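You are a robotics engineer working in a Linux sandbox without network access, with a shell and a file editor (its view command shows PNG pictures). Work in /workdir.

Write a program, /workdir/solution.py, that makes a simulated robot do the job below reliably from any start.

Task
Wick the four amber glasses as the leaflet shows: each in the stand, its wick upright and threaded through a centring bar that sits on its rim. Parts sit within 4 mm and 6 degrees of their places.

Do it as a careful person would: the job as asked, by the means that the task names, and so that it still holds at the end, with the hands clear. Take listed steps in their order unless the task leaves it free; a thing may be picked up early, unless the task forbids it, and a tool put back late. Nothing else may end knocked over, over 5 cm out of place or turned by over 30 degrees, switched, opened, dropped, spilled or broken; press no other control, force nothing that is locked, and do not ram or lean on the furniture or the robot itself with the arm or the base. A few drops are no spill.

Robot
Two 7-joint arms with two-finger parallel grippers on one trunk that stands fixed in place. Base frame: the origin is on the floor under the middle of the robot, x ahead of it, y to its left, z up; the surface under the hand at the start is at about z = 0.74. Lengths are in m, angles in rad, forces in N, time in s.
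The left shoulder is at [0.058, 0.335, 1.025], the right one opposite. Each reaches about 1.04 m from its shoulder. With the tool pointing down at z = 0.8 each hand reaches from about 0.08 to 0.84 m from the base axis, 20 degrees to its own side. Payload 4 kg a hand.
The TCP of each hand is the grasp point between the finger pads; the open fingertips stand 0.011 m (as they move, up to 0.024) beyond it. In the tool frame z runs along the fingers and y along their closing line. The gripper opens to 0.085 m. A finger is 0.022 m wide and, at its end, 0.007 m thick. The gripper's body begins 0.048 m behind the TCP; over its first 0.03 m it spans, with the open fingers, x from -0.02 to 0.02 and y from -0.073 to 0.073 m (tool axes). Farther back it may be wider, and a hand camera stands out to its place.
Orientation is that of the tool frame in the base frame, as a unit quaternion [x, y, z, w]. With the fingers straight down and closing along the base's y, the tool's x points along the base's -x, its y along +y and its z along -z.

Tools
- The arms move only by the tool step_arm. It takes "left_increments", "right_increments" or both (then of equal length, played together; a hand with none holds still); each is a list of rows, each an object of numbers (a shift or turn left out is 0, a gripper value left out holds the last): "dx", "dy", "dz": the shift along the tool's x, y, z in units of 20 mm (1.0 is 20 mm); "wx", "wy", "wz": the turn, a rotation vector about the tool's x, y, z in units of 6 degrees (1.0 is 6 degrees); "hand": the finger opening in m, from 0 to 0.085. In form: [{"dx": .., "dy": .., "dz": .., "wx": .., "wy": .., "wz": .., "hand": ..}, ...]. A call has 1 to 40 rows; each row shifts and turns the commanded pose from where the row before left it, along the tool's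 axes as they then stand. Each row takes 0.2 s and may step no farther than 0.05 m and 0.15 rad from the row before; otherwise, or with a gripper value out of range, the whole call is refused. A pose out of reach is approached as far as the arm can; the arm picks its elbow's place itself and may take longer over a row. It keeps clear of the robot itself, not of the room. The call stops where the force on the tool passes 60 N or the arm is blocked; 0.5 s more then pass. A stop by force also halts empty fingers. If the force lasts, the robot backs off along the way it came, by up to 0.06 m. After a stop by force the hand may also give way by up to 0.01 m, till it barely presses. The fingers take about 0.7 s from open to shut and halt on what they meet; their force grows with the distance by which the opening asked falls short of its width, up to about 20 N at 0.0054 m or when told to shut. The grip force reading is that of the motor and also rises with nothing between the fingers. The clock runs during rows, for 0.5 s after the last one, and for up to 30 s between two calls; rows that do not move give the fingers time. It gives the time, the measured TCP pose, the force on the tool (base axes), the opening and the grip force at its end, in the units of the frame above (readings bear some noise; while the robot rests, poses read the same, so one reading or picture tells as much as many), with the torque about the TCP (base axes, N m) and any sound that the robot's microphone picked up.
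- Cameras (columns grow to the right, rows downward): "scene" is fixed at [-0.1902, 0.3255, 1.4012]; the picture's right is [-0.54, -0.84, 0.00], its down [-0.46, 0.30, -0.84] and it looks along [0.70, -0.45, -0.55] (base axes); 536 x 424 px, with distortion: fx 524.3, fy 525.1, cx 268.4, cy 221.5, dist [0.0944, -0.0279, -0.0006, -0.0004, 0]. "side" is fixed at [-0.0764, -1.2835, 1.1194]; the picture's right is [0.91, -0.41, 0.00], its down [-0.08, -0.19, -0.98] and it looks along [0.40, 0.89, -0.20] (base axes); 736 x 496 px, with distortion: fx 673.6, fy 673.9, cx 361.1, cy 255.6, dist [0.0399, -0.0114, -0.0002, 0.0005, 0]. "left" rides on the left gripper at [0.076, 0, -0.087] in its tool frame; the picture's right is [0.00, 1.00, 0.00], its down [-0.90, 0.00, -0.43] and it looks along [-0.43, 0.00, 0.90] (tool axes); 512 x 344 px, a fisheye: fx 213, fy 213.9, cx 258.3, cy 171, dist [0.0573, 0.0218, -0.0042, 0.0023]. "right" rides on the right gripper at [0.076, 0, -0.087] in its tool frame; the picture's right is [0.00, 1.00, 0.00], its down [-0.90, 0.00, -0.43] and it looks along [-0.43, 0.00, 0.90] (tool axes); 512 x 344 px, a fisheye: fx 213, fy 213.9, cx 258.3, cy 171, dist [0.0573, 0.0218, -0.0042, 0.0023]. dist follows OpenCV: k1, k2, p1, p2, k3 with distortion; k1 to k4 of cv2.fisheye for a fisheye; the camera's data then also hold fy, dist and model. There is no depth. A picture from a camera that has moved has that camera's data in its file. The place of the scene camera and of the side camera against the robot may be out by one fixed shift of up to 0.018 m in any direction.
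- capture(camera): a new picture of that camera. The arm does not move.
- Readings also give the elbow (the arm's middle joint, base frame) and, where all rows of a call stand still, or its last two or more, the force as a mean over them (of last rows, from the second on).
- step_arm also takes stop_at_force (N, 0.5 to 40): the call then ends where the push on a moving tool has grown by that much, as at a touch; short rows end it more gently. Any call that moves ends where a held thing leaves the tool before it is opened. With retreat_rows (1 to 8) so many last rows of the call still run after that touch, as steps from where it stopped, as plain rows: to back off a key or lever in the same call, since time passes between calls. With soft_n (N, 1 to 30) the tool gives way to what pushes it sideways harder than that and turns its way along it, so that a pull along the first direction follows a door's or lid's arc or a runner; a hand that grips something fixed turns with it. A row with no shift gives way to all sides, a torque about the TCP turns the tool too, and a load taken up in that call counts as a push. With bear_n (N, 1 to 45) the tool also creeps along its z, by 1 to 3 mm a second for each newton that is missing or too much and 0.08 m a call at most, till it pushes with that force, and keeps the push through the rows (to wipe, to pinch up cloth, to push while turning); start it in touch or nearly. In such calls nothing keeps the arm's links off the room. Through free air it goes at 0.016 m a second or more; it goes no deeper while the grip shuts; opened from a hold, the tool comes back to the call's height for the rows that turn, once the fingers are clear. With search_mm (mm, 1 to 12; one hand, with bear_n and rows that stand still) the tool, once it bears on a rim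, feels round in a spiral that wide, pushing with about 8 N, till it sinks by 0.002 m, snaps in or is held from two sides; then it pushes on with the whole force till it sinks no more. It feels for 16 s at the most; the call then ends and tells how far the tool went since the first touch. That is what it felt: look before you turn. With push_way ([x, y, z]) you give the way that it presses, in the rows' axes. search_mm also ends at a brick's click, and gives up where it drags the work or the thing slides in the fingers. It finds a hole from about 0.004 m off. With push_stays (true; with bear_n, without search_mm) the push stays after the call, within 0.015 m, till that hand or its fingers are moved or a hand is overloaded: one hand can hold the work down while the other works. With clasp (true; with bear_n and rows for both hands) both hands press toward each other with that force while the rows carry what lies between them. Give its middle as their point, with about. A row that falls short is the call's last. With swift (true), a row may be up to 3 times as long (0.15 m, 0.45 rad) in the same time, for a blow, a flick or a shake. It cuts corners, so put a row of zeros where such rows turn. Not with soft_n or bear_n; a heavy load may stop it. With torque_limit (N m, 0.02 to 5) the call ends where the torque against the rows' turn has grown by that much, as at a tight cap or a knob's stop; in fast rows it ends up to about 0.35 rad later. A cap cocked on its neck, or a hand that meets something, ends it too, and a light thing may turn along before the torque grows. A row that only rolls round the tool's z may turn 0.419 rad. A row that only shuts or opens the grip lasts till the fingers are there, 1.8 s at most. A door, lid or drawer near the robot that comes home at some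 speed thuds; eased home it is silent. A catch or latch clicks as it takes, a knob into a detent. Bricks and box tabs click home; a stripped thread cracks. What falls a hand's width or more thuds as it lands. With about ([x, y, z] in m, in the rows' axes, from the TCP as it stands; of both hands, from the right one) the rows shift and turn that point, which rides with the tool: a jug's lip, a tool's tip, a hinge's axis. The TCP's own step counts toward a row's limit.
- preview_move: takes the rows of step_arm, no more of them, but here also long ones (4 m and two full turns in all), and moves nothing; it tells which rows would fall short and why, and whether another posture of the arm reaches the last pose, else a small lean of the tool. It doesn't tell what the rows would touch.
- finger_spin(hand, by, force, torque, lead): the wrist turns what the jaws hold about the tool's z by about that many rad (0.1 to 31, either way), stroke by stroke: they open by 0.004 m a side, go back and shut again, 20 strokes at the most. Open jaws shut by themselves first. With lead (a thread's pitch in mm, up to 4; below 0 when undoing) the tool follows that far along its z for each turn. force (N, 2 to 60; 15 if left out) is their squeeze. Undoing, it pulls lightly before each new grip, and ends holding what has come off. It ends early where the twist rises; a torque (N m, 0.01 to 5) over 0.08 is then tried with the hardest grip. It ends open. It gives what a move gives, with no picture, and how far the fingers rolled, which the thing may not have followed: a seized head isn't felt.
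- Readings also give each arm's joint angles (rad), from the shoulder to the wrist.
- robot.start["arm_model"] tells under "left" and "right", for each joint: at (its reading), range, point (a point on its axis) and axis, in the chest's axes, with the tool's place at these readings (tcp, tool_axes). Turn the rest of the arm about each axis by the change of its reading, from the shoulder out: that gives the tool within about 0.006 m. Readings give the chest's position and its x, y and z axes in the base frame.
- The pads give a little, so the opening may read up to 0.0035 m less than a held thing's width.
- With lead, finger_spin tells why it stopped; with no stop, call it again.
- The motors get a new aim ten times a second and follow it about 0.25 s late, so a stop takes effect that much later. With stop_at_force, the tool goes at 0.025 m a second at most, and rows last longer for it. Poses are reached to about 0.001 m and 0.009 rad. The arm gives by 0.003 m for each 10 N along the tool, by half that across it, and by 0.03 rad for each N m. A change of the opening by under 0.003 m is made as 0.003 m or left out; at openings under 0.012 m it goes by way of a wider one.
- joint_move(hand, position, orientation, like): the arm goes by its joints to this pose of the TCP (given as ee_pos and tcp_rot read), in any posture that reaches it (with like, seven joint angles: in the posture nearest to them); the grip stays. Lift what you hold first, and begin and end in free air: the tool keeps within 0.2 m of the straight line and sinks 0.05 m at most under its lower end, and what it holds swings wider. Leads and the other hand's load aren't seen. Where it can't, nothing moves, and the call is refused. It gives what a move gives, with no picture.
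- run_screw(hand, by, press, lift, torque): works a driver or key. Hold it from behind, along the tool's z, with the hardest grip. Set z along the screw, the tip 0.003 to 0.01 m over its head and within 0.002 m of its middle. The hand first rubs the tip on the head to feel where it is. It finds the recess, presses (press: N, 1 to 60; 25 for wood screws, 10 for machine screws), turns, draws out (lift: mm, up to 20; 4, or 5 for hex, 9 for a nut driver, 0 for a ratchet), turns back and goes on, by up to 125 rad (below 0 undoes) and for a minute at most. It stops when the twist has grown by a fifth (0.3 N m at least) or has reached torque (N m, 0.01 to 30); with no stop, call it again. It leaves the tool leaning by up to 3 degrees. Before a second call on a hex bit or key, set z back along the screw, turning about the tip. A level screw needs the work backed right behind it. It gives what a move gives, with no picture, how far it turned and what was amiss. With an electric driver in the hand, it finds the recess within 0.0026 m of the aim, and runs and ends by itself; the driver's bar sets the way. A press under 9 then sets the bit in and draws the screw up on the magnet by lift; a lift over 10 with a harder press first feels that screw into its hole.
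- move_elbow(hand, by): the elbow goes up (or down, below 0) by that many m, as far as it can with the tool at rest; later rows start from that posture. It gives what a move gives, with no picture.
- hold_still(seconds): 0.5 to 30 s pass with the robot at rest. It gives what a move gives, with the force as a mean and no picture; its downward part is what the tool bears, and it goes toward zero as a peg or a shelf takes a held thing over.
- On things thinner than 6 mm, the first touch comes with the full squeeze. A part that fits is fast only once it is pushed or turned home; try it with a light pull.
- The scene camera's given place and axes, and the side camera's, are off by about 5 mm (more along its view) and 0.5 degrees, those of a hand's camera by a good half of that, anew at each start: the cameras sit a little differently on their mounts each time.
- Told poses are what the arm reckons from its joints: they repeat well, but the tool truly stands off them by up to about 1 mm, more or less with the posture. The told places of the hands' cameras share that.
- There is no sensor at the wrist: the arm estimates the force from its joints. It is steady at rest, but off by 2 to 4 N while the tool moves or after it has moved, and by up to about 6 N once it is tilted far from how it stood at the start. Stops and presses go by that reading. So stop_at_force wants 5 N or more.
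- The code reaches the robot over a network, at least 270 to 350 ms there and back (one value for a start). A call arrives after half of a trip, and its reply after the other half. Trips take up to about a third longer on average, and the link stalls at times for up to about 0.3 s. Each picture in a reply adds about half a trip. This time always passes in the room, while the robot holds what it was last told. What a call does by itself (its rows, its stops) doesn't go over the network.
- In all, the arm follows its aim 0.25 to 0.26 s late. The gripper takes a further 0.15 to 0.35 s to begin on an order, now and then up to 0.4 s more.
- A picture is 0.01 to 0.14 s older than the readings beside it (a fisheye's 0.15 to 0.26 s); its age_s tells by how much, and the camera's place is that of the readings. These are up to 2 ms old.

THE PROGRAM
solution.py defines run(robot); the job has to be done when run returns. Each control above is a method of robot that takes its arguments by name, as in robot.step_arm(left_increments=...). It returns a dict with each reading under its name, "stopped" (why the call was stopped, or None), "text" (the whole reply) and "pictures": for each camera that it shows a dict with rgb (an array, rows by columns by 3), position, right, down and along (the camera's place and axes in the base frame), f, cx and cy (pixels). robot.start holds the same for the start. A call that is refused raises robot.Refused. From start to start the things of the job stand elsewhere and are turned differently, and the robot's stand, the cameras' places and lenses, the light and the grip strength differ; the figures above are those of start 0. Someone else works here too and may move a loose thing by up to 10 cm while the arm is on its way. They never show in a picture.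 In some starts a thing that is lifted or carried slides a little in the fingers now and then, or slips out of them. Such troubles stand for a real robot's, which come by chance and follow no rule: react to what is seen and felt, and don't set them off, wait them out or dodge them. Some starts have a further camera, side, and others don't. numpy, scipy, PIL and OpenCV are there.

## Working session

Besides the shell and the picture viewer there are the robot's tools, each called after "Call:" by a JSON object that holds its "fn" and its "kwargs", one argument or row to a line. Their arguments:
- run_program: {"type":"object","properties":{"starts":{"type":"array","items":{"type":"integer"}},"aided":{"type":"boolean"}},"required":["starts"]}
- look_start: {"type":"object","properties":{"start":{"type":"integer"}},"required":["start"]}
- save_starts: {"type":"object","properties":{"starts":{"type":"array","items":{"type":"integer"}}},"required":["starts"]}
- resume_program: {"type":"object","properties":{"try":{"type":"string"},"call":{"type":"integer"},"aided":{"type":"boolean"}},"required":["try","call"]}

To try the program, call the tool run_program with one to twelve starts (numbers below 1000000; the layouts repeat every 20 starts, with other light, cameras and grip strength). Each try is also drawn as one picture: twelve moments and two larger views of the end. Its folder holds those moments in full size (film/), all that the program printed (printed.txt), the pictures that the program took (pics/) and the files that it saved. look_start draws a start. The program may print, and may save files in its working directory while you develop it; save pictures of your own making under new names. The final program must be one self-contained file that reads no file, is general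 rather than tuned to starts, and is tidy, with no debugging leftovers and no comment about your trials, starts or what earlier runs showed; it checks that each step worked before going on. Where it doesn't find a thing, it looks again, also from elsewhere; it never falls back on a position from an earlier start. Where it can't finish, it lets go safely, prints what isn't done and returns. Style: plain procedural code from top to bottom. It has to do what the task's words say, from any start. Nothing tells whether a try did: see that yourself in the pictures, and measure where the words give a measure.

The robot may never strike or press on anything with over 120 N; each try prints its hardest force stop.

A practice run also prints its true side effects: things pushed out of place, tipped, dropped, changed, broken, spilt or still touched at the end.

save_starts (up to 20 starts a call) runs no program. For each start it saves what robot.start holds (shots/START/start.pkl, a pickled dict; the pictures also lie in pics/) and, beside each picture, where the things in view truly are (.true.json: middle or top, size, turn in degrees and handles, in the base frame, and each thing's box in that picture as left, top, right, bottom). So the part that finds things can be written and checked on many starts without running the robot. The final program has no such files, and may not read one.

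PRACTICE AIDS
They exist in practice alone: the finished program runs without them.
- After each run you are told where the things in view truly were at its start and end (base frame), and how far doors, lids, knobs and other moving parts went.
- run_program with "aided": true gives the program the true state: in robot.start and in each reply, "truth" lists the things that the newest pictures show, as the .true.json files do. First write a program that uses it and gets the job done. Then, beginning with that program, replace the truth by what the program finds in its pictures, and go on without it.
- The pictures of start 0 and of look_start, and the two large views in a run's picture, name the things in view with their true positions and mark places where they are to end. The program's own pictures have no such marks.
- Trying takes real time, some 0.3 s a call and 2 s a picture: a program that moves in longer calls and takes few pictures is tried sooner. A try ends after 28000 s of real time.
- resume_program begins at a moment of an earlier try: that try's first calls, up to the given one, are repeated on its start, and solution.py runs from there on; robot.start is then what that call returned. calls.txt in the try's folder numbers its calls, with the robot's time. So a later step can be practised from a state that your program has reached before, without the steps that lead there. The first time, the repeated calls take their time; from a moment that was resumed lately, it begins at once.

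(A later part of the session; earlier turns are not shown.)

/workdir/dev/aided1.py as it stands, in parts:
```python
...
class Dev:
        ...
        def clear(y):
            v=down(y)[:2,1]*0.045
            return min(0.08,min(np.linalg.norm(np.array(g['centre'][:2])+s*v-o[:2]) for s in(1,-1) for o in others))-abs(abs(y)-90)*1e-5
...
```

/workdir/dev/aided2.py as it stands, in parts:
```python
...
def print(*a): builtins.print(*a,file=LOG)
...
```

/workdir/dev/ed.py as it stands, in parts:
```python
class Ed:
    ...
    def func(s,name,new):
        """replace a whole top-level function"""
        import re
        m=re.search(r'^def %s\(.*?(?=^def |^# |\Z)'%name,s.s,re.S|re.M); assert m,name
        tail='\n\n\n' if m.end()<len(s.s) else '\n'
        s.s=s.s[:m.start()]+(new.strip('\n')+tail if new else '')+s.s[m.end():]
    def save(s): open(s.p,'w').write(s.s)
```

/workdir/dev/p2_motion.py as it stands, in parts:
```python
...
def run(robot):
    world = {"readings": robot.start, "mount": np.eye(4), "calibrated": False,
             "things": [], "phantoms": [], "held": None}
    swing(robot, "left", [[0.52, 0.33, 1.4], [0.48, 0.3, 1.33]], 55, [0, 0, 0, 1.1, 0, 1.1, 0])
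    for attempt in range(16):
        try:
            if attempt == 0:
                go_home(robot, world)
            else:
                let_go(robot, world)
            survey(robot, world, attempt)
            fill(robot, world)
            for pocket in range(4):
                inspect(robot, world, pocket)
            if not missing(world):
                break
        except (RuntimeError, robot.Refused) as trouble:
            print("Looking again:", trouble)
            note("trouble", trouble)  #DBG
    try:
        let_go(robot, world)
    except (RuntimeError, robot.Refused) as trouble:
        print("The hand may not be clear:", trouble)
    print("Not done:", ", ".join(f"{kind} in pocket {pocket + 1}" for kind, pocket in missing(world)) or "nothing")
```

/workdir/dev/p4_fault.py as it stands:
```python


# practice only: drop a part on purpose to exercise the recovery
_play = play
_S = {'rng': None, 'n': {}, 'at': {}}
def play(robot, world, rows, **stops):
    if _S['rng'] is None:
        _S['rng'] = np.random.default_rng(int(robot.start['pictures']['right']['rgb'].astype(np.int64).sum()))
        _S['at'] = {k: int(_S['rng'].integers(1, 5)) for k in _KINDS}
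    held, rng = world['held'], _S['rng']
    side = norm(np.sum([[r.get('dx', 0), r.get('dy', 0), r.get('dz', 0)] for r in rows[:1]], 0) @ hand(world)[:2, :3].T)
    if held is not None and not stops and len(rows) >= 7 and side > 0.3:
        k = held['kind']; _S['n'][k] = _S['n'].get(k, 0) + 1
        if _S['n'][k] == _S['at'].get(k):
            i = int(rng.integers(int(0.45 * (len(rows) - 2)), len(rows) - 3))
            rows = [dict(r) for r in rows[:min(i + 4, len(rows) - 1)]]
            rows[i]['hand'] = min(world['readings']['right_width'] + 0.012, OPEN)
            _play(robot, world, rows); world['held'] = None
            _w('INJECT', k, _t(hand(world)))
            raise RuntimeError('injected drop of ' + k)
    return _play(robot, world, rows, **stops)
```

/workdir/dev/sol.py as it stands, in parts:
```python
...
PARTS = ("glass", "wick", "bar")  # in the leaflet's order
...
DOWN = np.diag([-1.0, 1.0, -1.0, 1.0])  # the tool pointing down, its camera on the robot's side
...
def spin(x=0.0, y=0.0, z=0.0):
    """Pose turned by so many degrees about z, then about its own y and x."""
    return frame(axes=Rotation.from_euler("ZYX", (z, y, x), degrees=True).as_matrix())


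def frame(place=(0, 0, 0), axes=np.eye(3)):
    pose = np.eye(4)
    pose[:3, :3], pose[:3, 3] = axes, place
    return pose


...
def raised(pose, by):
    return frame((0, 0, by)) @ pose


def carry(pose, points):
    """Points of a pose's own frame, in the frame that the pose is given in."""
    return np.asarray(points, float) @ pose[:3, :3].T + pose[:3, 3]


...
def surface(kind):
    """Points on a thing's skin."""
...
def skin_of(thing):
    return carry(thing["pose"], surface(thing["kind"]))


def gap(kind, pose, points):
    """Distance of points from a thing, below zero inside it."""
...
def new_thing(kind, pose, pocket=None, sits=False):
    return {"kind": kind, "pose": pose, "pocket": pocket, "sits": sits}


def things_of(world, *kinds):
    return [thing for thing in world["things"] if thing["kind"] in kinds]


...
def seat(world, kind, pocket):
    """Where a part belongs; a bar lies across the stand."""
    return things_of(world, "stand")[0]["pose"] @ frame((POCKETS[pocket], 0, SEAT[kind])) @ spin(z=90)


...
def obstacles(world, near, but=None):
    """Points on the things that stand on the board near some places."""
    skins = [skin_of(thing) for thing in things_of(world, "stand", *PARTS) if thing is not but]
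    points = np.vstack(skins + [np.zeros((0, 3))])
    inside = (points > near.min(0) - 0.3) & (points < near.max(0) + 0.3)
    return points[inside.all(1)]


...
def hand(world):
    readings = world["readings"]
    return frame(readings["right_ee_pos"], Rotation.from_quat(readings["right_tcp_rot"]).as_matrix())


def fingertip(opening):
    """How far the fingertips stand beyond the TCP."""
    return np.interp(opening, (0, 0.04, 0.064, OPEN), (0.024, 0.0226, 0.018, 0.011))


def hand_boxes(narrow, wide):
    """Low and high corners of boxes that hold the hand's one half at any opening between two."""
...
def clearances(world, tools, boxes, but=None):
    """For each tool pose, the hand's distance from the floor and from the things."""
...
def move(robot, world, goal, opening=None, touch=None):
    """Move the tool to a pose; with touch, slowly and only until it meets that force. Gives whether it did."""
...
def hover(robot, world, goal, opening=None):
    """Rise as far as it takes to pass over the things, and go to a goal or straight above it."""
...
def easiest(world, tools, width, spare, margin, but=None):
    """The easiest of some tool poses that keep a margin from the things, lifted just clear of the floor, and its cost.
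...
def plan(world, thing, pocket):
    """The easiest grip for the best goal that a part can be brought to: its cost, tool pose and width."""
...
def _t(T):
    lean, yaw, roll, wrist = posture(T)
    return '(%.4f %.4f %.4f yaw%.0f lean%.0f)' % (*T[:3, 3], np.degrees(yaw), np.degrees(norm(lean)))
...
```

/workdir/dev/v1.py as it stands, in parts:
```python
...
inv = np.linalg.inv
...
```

```bash
cd /workdir; sed -n 980,1640p runs/030_start251/dev_log.txt | grep -v "      pic\|      find\|      settle" | cut -c1-190 | grep -v "^   m" | head -170
```

```text
INJECT bar (0.5675 -0.0821 0.9139 yaw-180 lean1)
TROUBLE injected drop of bar
  INSPECT glass 0 0.68 (0.5696 -0.2366 0.7928 t1 h-0) off [-0.7 -0.7  0.4] t1.0 h179.6 ok
  INSPECT bar 0 0.10 None 
  INSPECT wick 0 0.77 (0.5693 -0.2377 0.8144 t0 h-180) off [-0.1  0.7  0.7] t0.3 h0.0 ok
      stand 0.56 (0.5670 -0.1198 0.7629 t0 h91)
  INSPECT glass 1 0.64 (0.5674 -0.1599 0.7925 t1 h-0) off [1.  0.5 0.1] t1.3 h179.6 ok
  INSPECT bar 1 0.08 None 
  INSPECT wick 1 0.63 (0.5679 -0.1612 0.8141 t0 h-180) off [-0.   1.6  0.4] t0.0 h0.0 ok
      stand 0.60 (0.5678 -0.1197 0.7629 t0 h90)
  INSPECT glass 2 0.67 (0.5678 -0.0814 0.7926 t1 h-0) off [0.  0.  0.2] t1.0 h179.6 ok
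  INSPECT bar 2 0.12 None 
  INSPECT wick 2 0.70 (0.5671 -0.0804 0.8138 t0 h-180) off [ 0.7 -1.   0.1] t0.4 h0.0 ok
      stand 0.63 (0.5683 -0.1202 0.7629 t0 h90)
  INSPECT glass 3 0.51 (0.5673 -0.0038 0.7924 t1 h-0) off [-0.   0.4  0. ] t1.0 h179.6 ok
  INSPECT bar 3 0.53 (0.5671 -0.0036 0.8218 t0 h-179) off [ 0.3  0.1 -0.1] t0.4 h0.7 ok
  INSPECT wick 3 0.53 (0.5661 -0.0044 0.8138 t1 h-180) off [1.2 0.8 0.1] t0.9 h-0.0 ok
      stand 0.60 (0.5688 -0.1206 0.7629 t0 h90)
SURVEY board (0.5038 -0.1207 0.7445 t0 h90) None False
SURVEY stand (0.5681 -0.1204 0.7629 t0 h90) None False
SURVEY glass (0.5696 -0.2366 0.7928 t1 h-0) 0 True
SURVEY wick (0.5693 -0.2377 0.8144 t0 h-180) 0 True
SURVEY glass (0.5674 -0.1599 0.7925 t1 h-0) 1 True
SURVEY wick (0.5679 -0.1612 0.8141 t0 h-180) 1 True
SURVEY glass (0.5678 -0.0814 0.7926 t1 h-0) 2 True
SURVEY wick (0.5671 -0.0804 0.8138 t0 h-180) 2 True
SURVEY glass (0.5673 -0.0038 0.7924 t1 h-0) 3 True
SURVEY bar (0.5671 -0.0036 0.8218 t0 h-179) 3 True
SURVEY wick (0.5661 -0.0044 0.8138 t1 h-180) 3 True
SURVEY bar (0.6083 -0.5070 0.7557 t1 h121) None False
SURVEY bar (0.3774 -0.4723 0.7574 t2 h0) None False
SURVEY bar (0.5108 -0.1366 0.7568 t55 h102) None False
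FILL bar 2 bar (0.6083 -0.5070 0.7557 t1 h121) cpu 364
  CLOSE bar 0.77 0.80 (0.6076 -0.5077 0.7563 t1 h121)
  PLAN 0.73 (0.6076 -0.5077 0.7783 yaw-59 lean0) 0.016
      stand 0.51 (0.5664 -0.1201 0.7629 t0 h90)
  HELD bar 0.48 slid [-0.1  0.3 -1.4] [ 0.   3.2 -0.1] (0.5664 -0.0814 0.8936 t3 h-179) 0.48 0.48 0.16 0.01 0.20 0.36 0.44 0.27 0.16 0.14
  DOWN [0.3 0.7 2.6] (0.5682 -0.0807 0.8244 t0 h-180)
  INSPECT glass 2 0.51 (0.5676 -0.0811 0.7930 t1 h-0) off [ 0.2 -0.3  0.6] t1.3 h179.6 ok
  INSPECT bar 2 0.59 (0.5680 -0.0805 0.8224 t1 h-180) off [-0.2 -0.7  0.5] t0.5 h-0.0 ok
  INSPECT wick 2 0.52 (0.5675 -0.0803 0.8137 t1 h-180) off [ 0.3 -0.9  0. ] t0.5 h-0.0 ok
      stand 0.61 (0.5682 -0.1203 0.7629 t0 h90)
FILL bar 1 bar (0.3774 -0.4723 0.7574 t2 h0) cpu 367
  CLOSE bar 0.72 0.74 (0.3762 -0.4723 0.7566 t1 h-0)
  PLAN 0.89 (0.3762 -0.4723 0.7806 yaw-180 lean0) 0.016
      stand 0.52 (0.5657 -0.1206 0.7629 t0 h90)
  HELD bar 0.48 slid [-0.1  0.6  0.4] [ 0.1  1.8 -0. ] (0.5672 -0.1587 0.8939 t2 h-180) 0.48 0.46 0.19 0.11 0.17 0.37 0.44 0.25 0.18 0.13
  DOWN [-0.2  0.2  1.8] (0.5677 -0.1593 0.8237 t0 h-180)
  INSPECT glass 1 0.51 (0.5670 -0.1595 0.7927 t1 h-0) off [1.4 0.1 0.3] t1.4 h179.6 ok
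  INSPECT bar 1 0.60 (0.5674 -0.1592 0.8223 t0 h-180) off [ 0.3 -0.2  0.4] t0.4 h-0.3 ok
  INSPECT wick 1 0.69 (0.5675 -0.1604 0.8139 t2 h-180) off [0.1 1.  0.3] t1.5 h-0.0 ok
      stand 0.58 (0.5678 -0.1199 0.7629 t0 h90)
FILL bar 0 bar (0.5108 -0.1366 0.7568 t55 h102) cpu 371
  CLOSE bar 0.37 0.42 (0.5126 -0.1355 0.7615 t89 h100)
  PLAN inf None None
TROUBLE a bar lay out of the fingers' reach
  INSPECT glass 0 0.64 (0.5698 -0.2364 0.7928 t1 h-0) off [-0.9 -1.   0.4] t1.3 h179.6 ok
  INSPECT bar 0 0.10 None 
  INSPECT wick 0 0.71 (0.5693 -0.2376 0.8144 t0 h-180) off [0.1 0.7 0.7] t0.1 h-0.0 ok
      stand 0.54 (0.5674 -0.1198 0.7629 t0 h90)
  INSPECT glass 1 0.50 (0.5673 -0.1597 0.7926 t1 h-0) off [1.1 0.3 0.2] t1.1 h179.6 ok
  INSPECT bar 1 0.54 (0.5678 -0.1592 0.8223 t3 h-179) off [ 0.1 -0.4  0.4] t2.5 h0.2 ok
  INSPECT wick 1 0.49 (0.5681 -0.1590 0.8135 t1 h-180) off [-0.3 -0.5 -0.2] t0.6 h0.0 ok
      stand 0.58 (0.5681 -0.1196 0.7629 t0 h90)
  INSPECT glass 2 0.52 (0.5675 -0.0812 0.7927 t1 h-0) off [ 0.3 -0.1  0.3] t1.2 h179.6 ok
  INSPECT bar 2 0.53 (0.5676 -0.0808 0.8221 t0 h180) off [ 0.  -0.5  0.3] t0.2 h-0.5 ok
  INSPECT wick 2 0.50 (0.5670 -0.0804 0.8136 t0 h-180) off [ 0.6 -1.  -0.1] t0.3 h-0.0 ok
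      stand 0.59 (0.5683 -0.1201 0.7629 t0 h90)
  INSPECT glass 3 0.51 (0.5678 -0.0039 0.7929 t2 h-0) off [-0.5  0.6  0.6] t1.5 h179.6 ok
  INSPECT bar 3 0.58 (0.5675 -0.0037 0.8230 t0 h-179) off [ 0.1 -0.   1.1] t0.3 h0.2 ok
  INSPECT wick 3 0.59 (0.5662 -0.0037 0.8138 t1 h-180) off [1.3 0.1 0.1] t0.7 h-0.0 ok
      stand 0.54 (0.5686 -0.1207 0.7629 t0 h90)
SURVEY board (0.5044 -0.1203 0.7445 t0 h90) None False
SURVEY stand (0.5681 -0.1204 0.7629 t0 h90) None False
SURVEY glass (0.5698 -0.2364 0.7928 t1 h-0) 0 True
SURVEY wick (0.5693 -0.2376 0.8144 t0 h-180) 0 True
SURVEY glass (0.5673 -0.1597 0.7926 t1 h-0) 1 True
SURVEY bar (0.5678 -0.1592 0.8223 t3 h-179) 1 True
SURVEY wick (0.5681 -0.1590 0.8135 t1 h-180) 1 True
SURVEY glass (0.5675 -0.0812 0.7927 t1 h-0) 2 True
SURVEY bar (0.5676 -0.0808 0.8221 t0 h180) 2 True
SURVEY wick (0.5670 -0.0804 0.8136 t0 h-180) 2 True
SURVEY glass (0.5678 -0.0039 0.7929 t2 h-0) 3 True
SURVEY bar (0.5675 -0.0037 0.8230 t0 h-179) 3 True
SURVEY wick (0.5662 -0.0037 0.8138 t1 h-180) 3 True
SURVEY bar (0.5138 -0.1784 0.7626 t158 h98) None False
FILL bar 0 bar (0.5138 -0.1784 0.7626 t158 h98) cpu 388
  CLOSE bar 0.27 0.19 (0.5129 -0.1790 0.7603 t90 h99)
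TROUBLE a bar is not where it was seen
  INSPECT glass 0 0.66 (0.5701 -0.2365 0.7931 t1 h-0) off [-1.2 -0.9  0.8] t1.3 h179.6 ok
  INSPECT bar 0 0.11 None 
  INSPECT wick 0 0.74 (0.5694 -0.2377 0.8143 t0 h-180) off [0.1 0.8 0.6] t0.4 h-0.0 ok
      stand 0.52 (0.5675 -0.1200 0.7629 t0 h91)
  INSPECT glass 1 0.50 (0.5670 -0.1594 0.7927 t1 h-0) off [1.4 0.  0.3] t1.5 h179.6 ok
  INSPECT bar 1 0.53 (0.5671 -0.1592 0.8224 t1 h-180) off [ 0.6 -0.2  0.5] t0.7 h0.0 ok
  INSPECT wick 1 0.54 (0.5676 -0.1594 0.8136 t1 h-180) off [ 0.   0.  -0.1] t0.8 h0.0 ok
      stand 0.59 (0.5678 -0.1198 0.7629 t0 h90)
  INSPECT glass 2 0.48 (0.5685 -0.0814 0.7929 t2 h-120) off [-0.7  0.   0.5] t1.9 h59.4 ok
  INSPECT bar 2 0.57 (0.5677 -0.0807 0.8218 t1 h-179) off [ 0.5 -0.7 -0. ] t0.5 h0.1 ok
  INSPECT wick 2 0.55 (0.5677 -0.0805 0.8136 t0 h-180) off [ 0.5 -0.8 -0.1] t0.5 h0.0 ok
      stand 0.53 (0.5688 -0.1197 0.7629 t0 h90)
  INSPECT glass 3 0.51 (0.5677 -0.0039 0.7930 t1 h-0) off [-0.4  0.5  0.6] t1.4 h179.6 ok
  INSPECT bar 3 0.57 (0.5673 -0.0036 0.8233 t2 h-179) off [ 0.2 -0.   1.4] t1.6 h0.9 ok
  INSPECT wick 3 0.67 (0.5664 -0.0038 0.8139 t1 h-180) off [1.1 0.1 0.2] t0.5 h-0.0 ok
      stand 0.55 (0.5686 -0.1204 0.7629 t0 h90)
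SURVEY board (0.5030 -0.1186 0.7445 t0 h90) None False
SURVEY stand (0.5681 -0.1204 0.7629 t0 h90) None False
SURVEY glass (0.5701 -0.2365 0.7931 t1 h-0) 0 True
SURVEY wick (0.5694 -0.2377 0.8143 t0 h-180) 0 True
SURVEY glass (0.5670 -0.1594 0.7927 t1 h-0) 1 True
SURVEY bar (0.5671 -0.1592 0.8224 t1 h-180) 1 True
SURVEY wick (0.5676 -0.1594 0.8136 t1 h-180) 1 True
SURVEY glass (0.5685 -0.0814 0.7929 t2 h-120) 2 True
SURVEY bar (0.5677 -0.0807 0.8218 t1 h-179) 2 True
SURVEY wick (0.5677 -0.0805 0.8136 t0 h-180) 2 True
SURVEY glass (0.5677 -0.0039 0.7930 t1 h-0) 3 True
SURVEY bar (0.5673 -0.0036 0.8233 t2 h-179) 3 True
SURVEY wick (0.5664 -0.0038 0.8139 t1 h-180) 3 True
SURVEY bar (0.5184 -0.1746 0.7732 t42 h112) None False
FILL bar 0 bar (0.5184 -0.1746 0.7732 t42 h112) cpu 413
  CLOSE bar 0.31 0.52 (0.5123 -0.1747 0.7684 t85 h102)
  PLAN inf None None
TROUBLE a bar lay out of the fingers' reach
  INSPECT glass 0 0.64 (0.5699 -0.2366 0.7930 t1 h-0) off [-1.  -0.8  0.6] t1.3 h179.6 ok
  INSPECT bar 0 0.09 None 
  INSPECT wick 0 0.65 (0.5695 -0.2377 0.8151 t0 h-180) off [-0.1  0.7  1.4] t0.2 h-0.0 ok
      stand 0.51 (0.5675 -0.1199 0.7629 t0 h91)
  INSPECT glass 1 0.50 (0.5676 -0.1596 0.7928 t1 h-180) off [0.8 0.2 0.4] t1.3 h-0.2 ok
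  INSPECT bar 1 0.56 (0.5679 -0.1590 0.8222 t1 h180) off [ 0.  -0.5  0.3] t0.7 h-0.4 ok
  INSPECT wick 1 0.49 (0.5681 -0.1595 0.8136 t0 h-180) off [-0.1 -0.  -0.1] t0.2 h-0.0 ok
      stand 0.56 (0.5682 -0.1198 0.7629 t0 h90)
  INSPECT glass 2 0.52 (0.5676 -0.0812 0.7927 t1 h-0) off [ 0.2 -0.2  0.3] t1.3 h179.6 ok
  INSPECT bar 2 0.56 (0.5677 -0.0808 0.8223 t1 h-179) off [ 0.  -0.5  0.4] t0.9 h0.1 ok
  INSPECT wick 2 0.53 (0.5672 -0.0805 0.8137 t0 h-180) off [ 0.5 -0.8  0. ] t0.4 h-0.0 ok
      stand 0.62 (0.5683 -0.1203 0.7629 t0 h90)
  INSPECT glass 3 0.52 (0.5678 -0.0042 0.7926 t1 h-0) off [-0.4  0.8  0.3] t1.5 h179.6 ok
  INSPECT bar 3 0.59 (0.5670 -0.0040 0.8222 t0 h-178) off [0.6 0.2 0.3] t0.3 h1.2 ok
  INSPECT wick 3 0.62 (0.5662 -0.0040 0.8139 t0 h-180) off [1.4 0.2 0.3] t0.1 h0.0 ok
      stand 0.56 (0.5685 -0.1206 0.7629 t0 h90)
SURVEY board (0.5046 -0.1203 0.7445 t0 h90) None False
SURVEY stand (0.5681 -0.1204 0.7629 t0 h90) None False
SURVEY glass (0.5699 -0.2366 0.7930 t1 h-0) 0 True
SURVEY wick (0.5695 -0.2377 0.8151 t0 h-180) 0 True
SURVEY glass (0.5676 -0.1596 0.7928 t1 h-180) 1 True
SURVEY bar (0.5679 -0.1590 0.8222 t1 h180) 1 True
SURVEY wick (0.5681 -0.1595 0.8136 t0 h-180) 1 True
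SURVEY glass (0.5676 -0.0812 0.7927 t1 h-0) 2 True
SURVEY bar (0.5677 -0.0808 0.8223 t1 h-179) 2 True
SURVEY wick (0.5672 -0.0805 0.8137 t0 h-180) 2 True
SURVEY glass (0.5678 -0.0042 0.7926 t1 h-0) 3 True
SURVEY bar (0.5670 -0.0040 0.8222 t0 h-178) 3 True
SURVEY wick (0.5662 -0.0040 0.8139 t0 h-180) 3 True
SURVEY bar (0.5145 -0.2145 0.7577 t172 h97) None False
FILL bar 0 bar (0.5145 -0.2145 0.7577 t172 h97) cpu 429
  CLOSE bar 0.66 0.64 (0.5144 -0.2148 0.7567 t180 h98)
  PLAN inf None None
TROUBLE a bar lay out of the fingers' reach
  INSPECT glass 0 0.65 (0.5700 -0.2368 0.7933 t1 h-0) off [-1.2 -0.6  0.9] t0.9 h179.6 ok
  INSPECT bar 0 0.10 None 
  INSPECT wick 0 0.73 (0.5696 -0.2378 0.8146 t0 h-180) off [-0.1  0.7  0.9] t0.0 h-0.0 ok
      stand 0.51 (0.5677 -0.1201 0.7629 t0 h91)
  INSPECT glass 1 0.50 (0.5674 -0.1599 0.7926 t1 h-120) off [0.9 0.5 0.3] t1.1 h59.6 ok
  INSPECT bar 1 0.56 (0.5682 -0.1593 0.8226 t1 h-179) off [-0.3 -0.3  0.7] t0.5 h0.2 ok
  INSPECT wick 1 0.61 (0.5679 -0.1604 0.8138 t1 h-180) off [0.  0.8 0.1] t1.2 h0.0 ok
      stand 0.55 (0.5682 -0.1198 0.7629 t0 h90)
  INSPECT glass 2 0.50 (0.5682 -0.0812 0.7931 t1 h-0) off [-0.3 -0.2  0.8] t1.3 h179.6 ok
  INSPECT bar 2 0.51 (0.5682 -0.0809 0.8220 t3 h179) off [-0.2 -0.5  0.1] t3.3 h-0.9 ok
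  INSPECT wick 2 0.50 (0.5679 -0.0806 0.8136 t0 h-180) off [ 0.1 -0.7 -0. ] t0.1 h-0.0 ok
      stand 0.60 (0.5686 -0.1203 0.7629 t0 h90)
  INSPECT glass 3 0.51 (0.5679 -0.0040 0.7927 t2 h-0) off [-0.6  0.7  0.3] t1.5 h179.6 ok
```

```bash
cd /workdir; for r in 1130,1143 1326,1339 1415,1428 1503,1516; do sed -n ${r}p runs/030_start251/dev_log.txt | grep -v "      pic\|      find\|      settle" | cut -c1-250; echo; done
```

```text
      stand 0.58 (0.5678 -0.1199 0.7629 t0 h90)
FILL bar 0 bar (0.5108 -0.1366 0.7568 t55 h102) cpu 371
   m350 16 (0.4919 -0.1454 0.8508 yaw-179 lean15) err [ 0.  -0.4  0.7] w 0.0851 F [0.3, -1.0, 0.8] q [ 0.4  0.5 -0.   2.   0.   0.4 -0.4] t888 
   m352 14 (0.4866 -0.1471 0.8576 yaw-89 lean15) err [ 0.6  0.5 -0.7] w 0.0851 F [0.0, -0.5, 1.4] q [ 0.1  0.5 -0.4  2.   0.5  0.5  0.7] t892 
  CLOSE bar 0.37 0.42 (0.5126 -0.1355 0.7615 t89 h100)
  PLAN inf None None
   m354 16 (0.4996 -0.0895 0.8448 yaw-0 lean0) err [-0.9 -0.6 -0.7] w 0.0 F [-0.5, -2.6, 0.7] q [ 0.   0.8 -0.9  1.6  0.7  1.   2.1] t902 
   m355 19 (0.5006 -0.0895 0.7731 yaw-0 lean0) err [ 0.1 -0.6 -0.4] w 0.0 F [0.6, -1.8, 2.5] q [ 0.1  1.  -0.8  1.6  0.8  0.9  2. ] t907 
   m356 11 (0.5001 -0.1292 0.7730 yaw-0 lean0) err [-0.8  0.3 -0.1] w 0.0 F [0.4, -0.3, 2.0] q [-0.   0.9 -0.8  1.7  0.8  0.9  2. ] t910 
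TROUBLE a bar lay out of the fingers' reach
   m357 3 (0.5000 -0.1289 0.7734 yaw-0 lean0) err  w 0.0108 F [-0.3, -0.2, 1.9] q [-0.   0.9 -0.8  1.7  0.8  0.9  2. ] t912 

SURVEY bar (0.5184 -0.1746 0.7732 t42 h112) None False
FILL bar 0 bar (0.5184 -0.1746 0.7732 t42 h112) cpu 413
   m421 12 (0.5185 -0.1755 0.8781 yaw-166 lean0) err [ 0.1 -0.9  0.9] w 0.0851 F [0.9, -0.8, 0.7] q [ 0.   0.6 -0.4  1.6  0.3  1.  -0.4] t1064 
   m423 16 (0.4987 -0.1810 0.8507 yaw-77 lean15) err [-0.1  0.4  0.2] w 0.0851 F [0.8, -2.2, 2.2] q [-0.2  0.6 -0.7  2.   0.8  0.6  0.7] t1068 
  CLOSE bar 0.31 0.52 (0.5123 -0.1747 0.7684 t85 h102)
  PLAN inf None None
   m425 13 (0.4935 -0.1303 0.8307 yaw0 lean15) err [ 0.  -0.2 -0.8] w 0.0 F [0.2, -2.0, 2.5] q [-0.1  0.8 -0.9  1.9  1.2  0.8  1.6] t1078 
   m426 15 (0.4925 -0.1301 0.7753 yaw0 lean15) err [-1.   0.  -0.2] w 0.0 F [-0.8, -1.6, 4.1] q [-0.   0.9 -0.8  2.   1.3  0.7  1.5] t1082 
   m427 11 (0.4926 -0.1701 0.7750 yaw0 lean15) err [-0.2 -0.  -0.3] w 0.0 F [0.4, -0.4, 1.6] q [-0.1  0.8 -0.8  2.   1.4  0.7  1.5] t1085 
TROUBLE a bar lay out of the fingers' reach
   m428 3 (0.4929 -0.1687 0.7752 yaw-0 lean15) err  w 0.0108 F [0.4, 0.6, 4.3] q [-0.1  0.8 -0.8  2.   1.4  0.7  1.5] t1087 

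FILL bar 0 bar (0.5145 -0.2145 0.7577 t172 h97) cpu 429
   m458 16 (0.4881 -0.2221 0.8593 yaw-90 lean15) err [-0.1 -0.7  0.1] w 0.0848 F [0.5, -0.1, 2.5] q [-0.4  0.6 -0.9  2.1  1.   0.6  0.4] t1152 
   m460 14 (0.4948 -0.2192 0.8355 yaw-179 lean15) err [0.4 0.6 0.5] w 0.0848 F [0.1, -1.7, 1.6] q [-0.1  0.5 -0.5  2.1  0.7  0.4 -0.9] t1156 
  CLOSE bar 0.66 0.64 (0.5144 -0.2148 0.7567 t180 h98)
  PLAN inf None None
   m462 3 (0.4944 -0.2193 0.8390 yaw-179 lean15) err [-0.4 -0.1 -0.5] w 0.0848 F [-0.4, -1.6, 0.7] q [-0.1  0.5 -0.5  2.1  0.7  0.4 -0.9] t1163 
   m463 7 (0.4976 -0.1773 0.8397 yaw-150 lean15) err [ 0.1 -0.7  0.2] w 0.0 F [0.7, -0.8, 1.3] q [-0.2  0.6 -0.7  2.   0.8  0.5 -0.5] t1165 
   m464 17 (0.4978 -0.1767 0.7763 yaw-150 lean15) err [ 0.3 -0.1  0.8] w 0.0 F [-0.7, -0.6, 3.5] q [-0.   0.7 -0.5  2.   0.9  0.3 -0.7] t1170 {'stopped': 'stopped in row 17 (right hand): the force on the tool changed by as much as was asked; the comm
   m465 10 (0.4986 -0.2165 0.7760 yaw-150 lean15) err [ 0.5  0.2 -0.3] w 0.0 F [-1.0, -0.2, 1.5] q [-0.1  0.7 -0.5  2.1  1.   0.3 -0.6] t1173 
TROUBLE a bar lay out of the fingers' reach
   m466 3 (0.4987 -0.2166 0.7758 yaw-150 lean15) err  w 0.0108 F [-1.0, -1.2, 1.2] q [-0.1  0.7 -0.5  2.1  1.   0.3 -0.6] t1175 

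SURVEY bar (0.5146 -0.2544 0.7571 t90 h89) None False
FILL bar 0 bar (0.5146 -0.2544 0.7571 t90 h89) cpu 446
   m496 16 (0.4925 -0.2575 0.8585 yaw-90 lean15) err [-1.7  0.5  0.2] w 0.0851 F [0.1, 0.0, 2.2] q [-0.6  0.7 -1.1  2.1  1.1  0.8  0.4] t1240 
   m498 15 (0.5150 -0.2548 0.8374 yaw-179 lean0) err [ 0.4 -0.4  0.3] w 0.0851 F [0.1, -1.4, 0.0] q [-0.3  0.8 -0.8  1.7  0.7  0.9 -0.7] t1245 
  CLOSE bar 0.40 0.34 (0.5145 -0.2550 0.7537 t90 h90)
  PLAN inf None None
   m500 15 (0.5343 -0.2980 0.7997 yaw-90 lean15) err [-0.2  0.4  0.2] w 0.0 F [0.1, -0.7, 0.6] q [-0.7  1.1 -1.2  1.7  0.9  1.   0.9] t1253 
   m501 7 (0.5344 -0.2984 0.7752 yaw-90 lean15) err [-0.1  0.  -0.3] w 0.0 F [0.0, -0.2, 1.0] q [-0.7  1.2 -1.2  1.7  1.   1.   0.8] t1255 
   m502 11 (0.5092 -0.2752 0.7761 yaw-90 lean15) err [ 3.3 -4.9  0.9] w 0.0 F [-2.1, -2.9, 2.7] q [-0.7  1.1 -1.2  1.8  1.   0.9  0.7] t1258 {'stopped': 'stopped in row 11 (right hand): the force on the tool changed by as much as was asked; the comma
TROUBLE a bar lay out of the fingers' reach
   m503 3 (0.5090 -0.2762 0.7760 yaw-90 lean15) err  w 0.0112 F [-2.9, -4.3, 2.5] q [-0.7  1.1 -1.2  1.8  1.   0.9  0.7] t1260 
```

```bash
cd /workdir/dev; cat ed.py; grep -n "def gap" -A14 p1_vision.py; grep -n "def height_over" -A14 p1_vision.py; grep -n "def skin_of" -A8 p1_vision.py; cat build.sh; sed -n 488,506p ../runs/030_start251/calls.txt | cut -c1-150
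```

```text
class Ed:
    def __init__(s,p): s.p=p; s.s=open(p).read()
    def rep(s,a,b):
        assert s.s.count(a)==1,(s.s.count(a),a); s.s=s.s.replace(a,b)
    def func(s,name,new):
        """replace a whole top-level function"""
        import re
        m=re.search(r'^def %s\(.*?(?=^def |^# |\Z)'%name,s.s,re.S|re.M); assert m,name
        tail='\n\n\n' if m.end()<len(s.s) else '\n'
        s.s=s.s[:m.start()]+(new.strip('\n')+tail if new else '')+s.s[m.end():]
    def save(s): open(s.p,'w').write(s.s)
133:def gap(kind, pose, points):
134-    """Distance of points from a thing, below zero inside it."""
135-    length, width, height, corner = SIZE[kind]
136-    local = np.abs(carry(inv(pose), points)) - (length / 2 - corner, width / 2 - corner, height / 2)
137-    around = norm(np.maximum(local[..., :2], 0), axis=-1) + np.minimum(local[..., :2].max(-1), 0) - corner
138-    above = local[..., 2]
139-    return np.hypot(np.maximum(around, 0), np.maximum(above, 0)) + np.minimum(np.maximum(around, above), 0)
140-
141-
142-def height_over(things, points):
143-    """Height of points over the table, or over the board or the stand with its pockets among these things."""
144-    floor = np.full(points.shape[:-1], TABLE)
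145-    for thing in things:
146-        if thing["kind"] not in PARTS:
147-            local = carry(inv(thing["pose"]), points) * (1, 1, 0)
142:def height_over(things, points):
143-    """Height of points over the table, or over the board or the stand with its pockets among these things."""
144-    floor = np.full(points.shape[:-1], TABLE)
145-    for thing in things:
146-        if thing["kind"] not in PARTS:
147-            local = carry(inv(thing["pose"]), points) * (1, 1, 0)
148-            top = thing["pose"][2, 3] + SIZE[thing["kind"]][2] / 2
149-            if thing["kind"] == "stand":
150-                top = top - 0.012 * (norm(local[..., None, :2] - [(x, 0) for x in POCKETS], axis=-1).min(-1) < 0.028)
151-            floor = np.maximum(floor, top * (gap(thing["kind"], np.eye(4), local) < 0.001))
152-    return points[..., 2] - floor
153-
154-
155-# Pictures
156-
129:def skin_of(thing):
130-    return carry(thing["pose"], surface(thing["kind"]))
131-
132-
133-def gap(kind, pose, points):
134-    """Distance of points from a thing, below zero inside it."""
135-    length, width, height, corner = SIZE[kind]
136-    local = np.abs(carry(inv(pose), points)) - (length / 2 - corner, width / 2 - corner, height / 2)
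137-    around = norm(np.maximum(local[..., :2], 0), axis=-1) + np.minimum(local[..., :2].max(-1), 0) - corner
#!/bin/bash
# build.sh dev|final|fault "kinds"
cd /workdir/dev
if [ "$1" = final ]; then cat p1_vision.py p2_motion.py | grep -v '#DBG' > ../solution.py
elif [ "$1" = fault ]; then (cat p1_vision.py p2_motion.py p3_debug.py p4_fault.py; echo "_KINDS = '$2'.split()") > ../solution.py
else cat p1_vision.py p2_motion.py p3_debug.py > ../solution.py; fi
cat p1_vision.py p2_motion.py p3_debug.py > sol.py
python -c "import ast;ast.parse(open('/workdir/solution.py').read())"; wc -l ../solution.py
488 1220.2 s step_arm
489 1220.6 s capture
490 1224.6 s step_arm
491 1224.9 s capture
492 1228.1 s step_arm
493 1228.5 s capture
494 1232.5 s step_arm
495 1232.8 s capture
496 1240.5 s step_arm
497 1240.8 s capture
498 1245.0 s step_arm
499 1245.3 s capture
500 1252.7 s step_arm
501 1254.9 s step_arm
502 1258.4 s step_arm
503 1260.3 s step_arm
504 1262.6 s step_arm
505 1266.3 s step_arm
506 1266.5 s capture
```

```bash
cd /workdir/dev; export OMP_NUM_THREADS=1 OPENBLAS_NUM_THREADS=1
python - <<'E'
from ed import Ed
e=Ed('p2_motion.py')
e.func('sweep','''
def sweep(robot, world, thing):
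    """Push a part away from the stand with the shut fingers, or else along it, where the way is free for both."""
    stand, pose = things_of(world, "stand")[0]["pose"], thing["pose"]
    along, away = (stand[:3, :2] * np.sign(carry(inv(stand), pose[:3, 3])[:2])).T
    skin, others = skin_of(thing), obstacles(world, pose[None, :3, 3], thing)
    spots = np.array(sorted(skin[::2], key=lambda spot: norm((spot - pose[:3, 3])[:2])))
    spots[:, 2] = skin[:, 2].min()
    for way in (away, (away + along) / 2 ** 0.5, (away - along) / 2 ** 0.5, along, -along):
        shifts = np.array([frame(length * way) for length in np.linspace(0, 0.04, 9)])
        overlaps = [-gap(thing["kind"], shift @ pose, others).min(initial=0) for shift in shifts]
        for spot in spots if max(overlaps) < overlaps[0] + 0.003 else ():
            tools = np.array([frame(spot - 0.018 * way) @ spin(y=lean, z=yaw) @ DOWN @ frame((0, 0, -fingertip(0)))
                              for lean in (0, 15, -15) for yaw in range(0, 360, 30)])
            tool, cost = easiest(world, tools, 0, 0, 0.002)
            if cost < np.inf and clearances(world, shifts @ tool, hand_boxes(0, 0), thing)[1].min() > 0.001:
                hover(robot, world, tool, 0.0)
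                move(robot, world, tool, touch=6)
                move(robot, world, shifts[-1] @ hand(world), touch=10)
                return
''')
e.save()
E
./build.sh dev
cat > t_sweep.py <<'E'
import sol as S, numpy as np, time
from sol import *
def mk(barpose):
    w={"things":[],"phantoms":[],"held":None,"readings":{"right_ee_pos":[.5,-.25,.84],"right_tcp_rot":[0,1,0,0],"right_width":.085}}
    w["things"]=[new_thing("board",frame((.504,-.12,.7445))@spin(z=90)),new_thing("stand",frame((.568,-.1204,.7629))@spin(z=90))]
    for p in range(4):
        for k in PARTS:
            if not(k=="bar" and p==0): w["things"].append(new_thing(k,seat(w,k,p),p,True))
    t=new_thing("bar",barpose); w["things"].append(t); return w,t
calls=[]
S.hover=lambda r,w,g,o=None: calls.append(g)
def mv(r,w,g,opening=None,touch=None):
    calls.append(g); w["readings"]["right_ee_pos"]=g[:3,3]; w["readings"]["right_tcp_rot"]=Rotation.from_matrix(g[:3,:3]).as_quat()
S.move=mv
def rest(x,y,roll,yaw,floor=.749):
    P=spin(x=roll,z=yaw); return raised(frame((x,y,floor))@P,-carry(P,surface("bar"))[:,2].min())
for name,P in [("mid",rest(.5126,-.1355,89,100)),("b",rest(.5123,-.1747,85,102)),("c",rest(.5144,-.2148,180,98)),("end",rest(.5145,-.255,90,90)),("end2",rest(.5145,-.27,180,90)),("back",rest(.620,-.1,0,90)),("back2",rest(.619,-.2,90,90)),("touch",rest(.518,-.1,0,90)),("on stand",rest(.568,-.1204,90,0,.777)),("on stand2",rest(.568,-.1204,0,0,.777)),("on edge",rest(.533,-.1204,90,90,.777))]:
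    w,t=mk(P); calls.clear(); t0=time.time(); c=plan(w,t,0)[0]; S.sweep(None,w,t)
    print(name,'plan %.1f'%c,'%.1fs'%(time.time()-t0), S._t(calls[0]) if calls else None, (calls[-1][:3,3]-calls[0][:3,3])*1e3 if calls else None)
E
python t_sweep.py
```

```text
1278 ../solution.py
mid plan inf 2.5s (0.5067 -0.0925 0.7755 yaw0 lean15) [-28.3 -28.3   0. ]
b plan inf 5.2s (0.5059 -0.1255 0.7755 yaw-0 lean15) [  0. -40.   0.]
c plan inf 5.7s (0.4977 -0.1766 0.7755 yaw-150 lean15) [  0. -40.   0.]
end plan inf 4.6s (0.5140 -0.2983 0.7755 yaw-180 lean15) [-28.3  28.3   0. ]
end2 plan 44.7 1.5s (0.5405 -0.3009 0.7755 yaw-90 lean15) [-40.   0.   0.]
back plan inf 6.4s (0.6275 -0.1486 0.7735 yaw-180 lean0) [ 0. 40.  0.]
back2 plan inf 6.0s (0.6322 -0.1574 0.7755 yaw0 lean15) [  0. -40.   0.]
touch plan inf 6.0s (0.5038 -0.1426 0.7755 yaw0 lean15) [ 0. 40.  0.]
on stand plan 22.0 7.9s None None
on stand2 plan 1.6 8.0s None None
on edge plan 22.6 7.8s None None
```

```bash
cd /workdir/dev; cp p2_motion.py p2_v28.py; ./build.sh dev; sed -i 's/for attempt in range(16):/for attempt in range(1, 9):/' ../solution.py; grep -n "for attempt in" ../solution.py
```

```text
1278 ../solution.py
1189:    for attempt in range(1, 9):
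```

Call:
{"fn": "resume_program", "kwargs": {
  "try": "030_start251",
  "call": 494,
  "aided": true
}}

```text
start 251: the program ran to its end; ended at 1838 s after 274 calls; force stops 0; side effects: none; picture: runs/031_start251/film.png
truly, at the start (base frame, m): amber glass middle [0.612, 0.108, 0.777], turned -77.0 degrees; long wick middle [0.603, -0.335, 0.792], turned -90.0 degrees; centring bar middle [0.442, 0.005, 0.756], turned -91.0 degrees; amber glass middle [0.349, -0.015, 0.777], turned -129.0 degrees; long wick middle [0.603, -0.41, 0.792], turned -90.0 degrees; centring bar middle [0.376, -0.472, 0.756], turned 0.0 degrees; amber glass middle [0.482, 0.268, 0.777], turned 133.0 degrees; long wick middle [0.533, -0.335, 0.792], turned -90.0 degrees; centring bar middle [0.395, -0.165, 0.756], turned -16.0 degrees; amber glass middle [0.449, 0.176, 0.777], turned -17.0 degrees; long wick middle [0.533, -0.41, 0.792], turned -90.0 degrees; centring bar middle [0.608, -0.508, 0.756], turned 121.0 degrees; blue work board middle [0.503, -0.12, 0.744], turned -90.0 degrees; pouring stand middle [0.568, -0.12, 0.763], turned -90.0 degrees
truly, at the end (base frame, m): amber glass middle [0.568, -0.081, 0.793], turned -24.0 degrees; long wick middle [0.568, -0.16, 0.814], turned -89.0 degrees; centring bar middle [0.567, -0.003, 0.822], turned -179.0 degrees; amber glass middle [0.57, -0.236, 0.793], turned -133.0 degrees; long wick middle [0.568, -0.08, 0.814], turned -59.0 degrees; centring bar middle [0.568, -0.159, 0.822], turned 0.0 degrees; amber glass middle [0.567, -0.004, 0.793], turned 150.0 degrees; long wick middle [0.566, -0.003, 0.814], turned -89.0 degrees; centring bar middle [0.571, -0.237, 0.822], turned 1.0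 degrees; amber glass middle [0.568, -0.16, 0.793], turned -16.0 degrees; long wick middle [0.57, -0.237, 0.814], turned 81.0 degrees; centring bar middle [0.568, -0.08, 0.822], turned 0.0 degrees; pouring stand middle [0.569, -0.12, 0.763], turned -90.0 degrees; blue work board middle [0.503, -0.12, 0.744], turned -90.0 degrees; candle batch leaflet middle [0.805, -0.149, 0.873], turned -82.0 degrees
Looking again: a bar lay out of the fingers' reach
Looking again: a bar lay out of the fingers' reach
Looking again: a bar is not where it was seen
Looking again: a bar is not in sight
Looking again: a bar lay out of the fingers' reach
Not done: nothing
VERDICT GOOD glass 1.4/0 1.4/0 1.0/0 2.3/0 | wick 1.0/1 1.4/2 1.4/0 3.0/0 | bar 2.0/1 1.0/0 1.4/0 2.0/1
```

```bash
cd /workdir; grep -v "      pic\|      find\|      settle\|INSPECT\|      stand\|SURVEY [gws]\|SURVEY board\|True$" runs/031_start251/dev_log.txt | cut -c1-200 | grep -B6 -A1 "TROUBLE\|VERDICT" | head -80; grep -n "SURVEY bar.*False\|FILL\|CLOSE\|PLAN" runs/031_start251/dev_log.txt
```

```text
   m44 16 (0.5196 -0.2535 0.8386 yaw-179 lean0) err [-0.3 -0.1 -0.2] w 0.0851 F [0.0, -1.9, 0.9] q [-0.4  0.8 -1.   1.7  0.8  1.  -0.8] t1320 
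  CLOSE bar 0.40 0.38 (0.5145 -0.2553 0.7531 t90 h91)
  PLAN inf None None
   m46 7 (0.5145 -0.2983 0.7999 yaw-180 lean15) err [-0.   0.3  0.4] w 0.0 F [-0.5, -0.8, 2.6] q [-0.4  0.7 -0.8  2.1  1.2  0.5 -1.2] t1328 
   m47 7 (0.5149 -0.2978 0.7751 yaw-180 lean15) err [ 0.4  0.8 -0.4] w 0.0 F [0.0, -2.1, 2.4] q [-0.4  0.8 -0.7  2.1  1.3  0.5 -1.3] t1330 
   m48 11 (0.4862 -0.2708 0.7756 yaw-180 lean15) err [-0.1 -1.   0.5] w 0.0 F [0.9, -2.0, 2.3] q [-0.3  0.7 -0.7  2.2  1.4  0.5 -1.5] t1334 
TROUBLE a bar lay out of the fingers' reach
   m49 3 (0.4865 -0.2708 0.7756 yaw-180 lean15) err  w 0.0108 F [0.9, -2.0, 2.3] q [-0.3  0.7 -0.7  2.2  1.4  0.5 -1.5] t1335 
--
  CLOSE bar 0.50 0.61 (0.5170 -0.2398 0.7579 t174 h87)
  PLAN inf None None
   m83 3 (0.4973 -0.2425 0.8480 yaw-90 lean15) err [0.  0.4 0.5] w 0.0851 F [-0.9, -1.5, 1.7] q [-0.6  0.9 -1.3  2.   1.3  0.9  0.2] t1412 
   m84 11 (0.5050 -0.2016 0.8475 yaw-150 lean15) err [ 0.1 -1.  -0. ] w 0.0 F [-0.1, -2.3, 2.0] q [-0.5  0.8 -1.1  2.   1.1  0.7 -0.7] t1415 
   m85 19 (0.5036 -0.2003 0.7750 yaw-150 lean15) err [-1.3  0.3 -0.5] w 0.0 F [-0.4, -2.4, 3.2] q [-0.4  0.9 -0.9  2.   1.4  0.6 -0.9] t1420 {'stopped': 'stopped in row 19 (right hand): the force on t
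   m86 11 (0.5053 -0.2410 0.7761 yaw-150 lean15) err [ 1.3 -0.7  1.1] w 0.0 F [-0.1, -1.4, 2.1] q [-0.5  0.9 -0.9  2.1  1.3  0.6 -0.8] t1423 
TROUBLE a bar lay out of the fingers' reach
   m87 3 (0.5040 -0.2391 0.7769 yaw-150 lean15) err  w 0.0112 F [-1.3, -0.2, 4.0] q [-0.5  0.9 -0.9  2.1  1.3  0.6 -0.8] t1424 
--
   m115 14 (0.5682 -0.0033 0.9023 yaw-179 lean0) err [0.6 0.1 0.3] w 0.0851 F [0.6, -2.2, -0.1] q [ 0.2  1.  -1.   1.1  0.8  1.4 -1. ] t1480 
SURVEY bar (0.5183 -0.2803 0.7562 t180 h91) None False
FILL bar 0 bar (0.5183 -0.2803 0.7562 t180 h91) cpu 39
   m117 13 (0.5179 -0.2805 0.8523 yaw-179 lean0) err [-0.4 -0.2  0.1] w 0.0851 F [0.6, -0.4, 1.6] q [-0.5  0.9 -1.1  1.7  0.8  1.1 -0.8] t1487 
   m119 16 (0.4983 -0.2823 0.8331 yaw-89 lean15) err [ 0.6  0.4 -0.4] w 0.0851 F [-0.1, -2.2, 2.1] q [-0.7  0.9 -1.3  2.1  1.4  0.9  0.3] t1491 
  CLOSE bar 0.30 0.40 (0.5173 -0.2801 0.7572 t53 h95)
TROUBLE a bar is not where it was seen
   m121 3 (0.4983 -0.2823 0.8331 yaw-89 lean15) err  w 0.0851 F [-0.1, -2.1, 2.1] q [-0.7  0.9 -1.3  2.1  1.4  0.9  0.3] t1494 
--
   m143 3 (0.5690 -0.1596 0.9015 yaw-180 lean0) err [-0.1 -0.3 -0.5] w 0.0851 F [0.2, -2.5, 0.5] q [-0.2  0.9 -1.   1.4  0.7  1.3 -0.8] t1537 
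   m145 14 (0.5693 -0.1595 0.9019 yaw-89 lean0) err [ 0.2 -0.2 -0.1] w 0.0851 F [0.3, -2.0, 1.0] q [-0.2  1.  -1.3  1.4  1.   1.4  0.6] t1541 
   m147 5 (0.5681 -0.0811 0.9014 yaw-90 lean0) err [-0.3  0.3 -0.6] w 0.0851 F [0.1, -4.1, 1.8] q [-0.   1.1 -1.3  1.2  1.   1.5  0.5] t1544 
   m149 14 (0.5685 -0.0816 0.9024 yaw-179 lean0) err [ 0.1 -0.2  0.4] w 0.0851 F [-0.2, -2.2, 1.3] q [ 0.   0.9 -1.   1.2  0.7  1.3 -0.9] t1548 
   m151 5 (0.5672 -0.0031 0.9020 yaw-180 lean0) err [-0.4  0.3 -0. ] w 0.0851 F [0.0, -2.4, 1.3] q [ 0.2  1.  -0.9  1.1  0.8  1.4 -1. ] t1551 
   m153 14 (0.5676 -0.0036 0.9020 yaw-90 lean1) err [ 0.  -0.2 -0. ] w 0.0851 F [0.8, -2.2, 1.5] q [ 0.1  1.1 -1.2  1.1  1.   1.5  0.5] t1555 
TROUBLE a bar is not in sight
   m155 3 (0.5676 -0.0036 0.9021 yaw-90 lean1) err  w 0.0851 F [0.9, -2.4, 1.6] q [ 0.1  1.1 -1.2  1.1  1.   1.5  0.5] t1574 
--
  CLOSE bar 0.29 0.42 (0.5175 -0.2800 0.7569 t54 h94)
  PLAN inf None None
   m189 3 (0.4965 -0.2813 0.8614 yaw-90 lean15) err [-0.2 -0.4 -0.1] w 0.0851 F [-1.1, -2.2, 1.2] q [-0.7  0.8 -1.2  2.1  1.2  0.9  0.4] t1648 
   m190 27 (0.5473 -0.2984 0.8611 yaw-270 lean0) err [ 0.1 -0.2 -0.4] w 0.0 F [-1.0, -2.8, 0.3] q [-0.3  0.7 -0.5  1.6  0.4  1.  -2. ] t1655 
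   m191 23 (0.5468 -0.2988 0.7732 yaw-270 lean0) err [-0.4 -0.6 -0.3] w 0.0 F [-0.1, -1.9, 2.3] q [-0.2  0.8 -0.5  1.7  0.5  0.8 -2.1] t1660 
   m192 11 (0.5079 -0.2990 0.7735 yaw-270 lean0) err [1.1 0.2 0.3] w 0.0 F [1.6, -2.1, 2.2] q [-0.2  0.8 -0.5  1.8  0.5  0.7 -2.1] t1663 
TROUBLE a bar lay out of the fingers' reach
   m193 3 (0.5079 -0.2989 0.7735 yaw-270 lean0) err  w 0.0108 F [1.2, -2.0, 2.3] q [-0.2  0.8 -0.5  1.8  0.5  0.7 -2.1] t1665 
--
   m263 5 (0.5688 -0.0809 0.9007 yaw-180 lean0) err [ 0.4  0.5 -1.3] w 0.0851 F [0.3, -2.8, -0.3] q [ 0.1  0.8 -0.6  1.2  0.5  1.2 -0.8] t1822 
   m265 14 (0.5686 -0.0817 0.9024 yaw-90 lean0) err [ 0.2 -0.3  0.4] w 0.0851 F [-0.3, -3.1, 0.1] q [ 0.   0.9 -1.   1.2  0.7  1.3  0.6] t1827 
   m267 5 (0.5665 -0.0030 0.9020 yaw-90 lean0) err [-1.1  0.4 -0. ] w 0.0851 F [0.6, -3.7, 0.5] q [ 0.2  1.  -0.9  1.1  0.7  1.4  0.6] t1829 
   m269 14 (0.5682 -0.0033 0.9026 yaw-179 lean0) err [0.6 0.1 0.6] w 0.0851 F [1.5, -2.3, 0.7] q [ 0.3  0.9 -0.6  1.1  0.5  1.3 -0.8] t1834 
   m271 3 (0.5682 -0.0034 0.9025 yaw-179 lean0) err  w 0.0851 F [1.5, -2.3, 0.8] q [ 0.3  0.9 -0.6  1.1  0.5  1.3 -0.8] t1836 
   m272 3 (0.5685 -0.0039 0.9695 yaw-179 lean0) err  w 0.0851 F [0.8, -3.5, 0.1] q [ 0.3  0.8 -0.6  0.9  0.5  1.5 -0.8] t1837 
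VERDICT GOOD glass 1.4/0 1.4/0 1.0/0 2.3/0 | wick 1.0/1 1.4/2 1.4/0 3.0/0 | bar 2.0/1 1.0/0 1.4/0 2.0/1
END cpu 95
88:SURVEY bar (0.5199 -0.2534 0.7588 t90 h91) None False
89:FILL bar 0 bar (0.5199 -0.2534 0.7588 t90 h91) cpu 9
95:  CLOSE bar 0.40 0.38 (0.5145 -0.2553 0.7531 t90 h91)
96:  PLAN inf None None
180:SURVEY bar (0.5174 -0.2392 0.7604 t174 h87) None False
181:FILL bar 0 bar (0.5174 -0.2392 0.7604 t174 h87) cpu 26
187:  CLOSE bar 0.50 0.61 (0.5170 -0.2398 0.7579 t174 h87)
188:  PLAN inf None None
269:SURVEY bar (0.5183 -0.2803 0.7562 t180 h91) None False
270:FILL bar 0 bar (0.5183 -0.2803 0.7562 t180 h91) cpu 39
276:  CLOSE bar 0.30 0.40 (0.5173 -0.2801 0.7572 t53 h95)
460:SURVEY bar (0.5173 -0.2791 0.7586 t54 h92) None False
461:FILL bar 0 bar (0.5173 -0.2791 0.7586 t54 h92) cpu 75
467:  CLOSE bar 0.29 0.42 (0.5175 -0.2800 0.7569 t54 h94)
468:  PLAN inf None None
549:SURVEY bar (0.4882 -0.2746 0.7558 t1 h65) None False
550:FILL bar 0 bar (0.4882 -0.2746 0.7558 t1 h65) cpu 85
556:  CLOSE bar 0.62 0.64 (0.4888 -0.2751 0.7571 t177 h66)
557:  PLAN 23.58 (0.4824 -0.2722 0.7706 yaw-204 lean30) 0.064
567:FILL bar 0 bar (0.4637 -0.4398 0.7597 t105 h-180) cpu 88
574:  CLOSE bar 0.61 0.53 (0.4636 -0.4386 0.7588 t90 h-180)
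575:  PLAN 3.16 (0.4637 -0.4492 0.7706 yaw-270 lean35) 0.064
```

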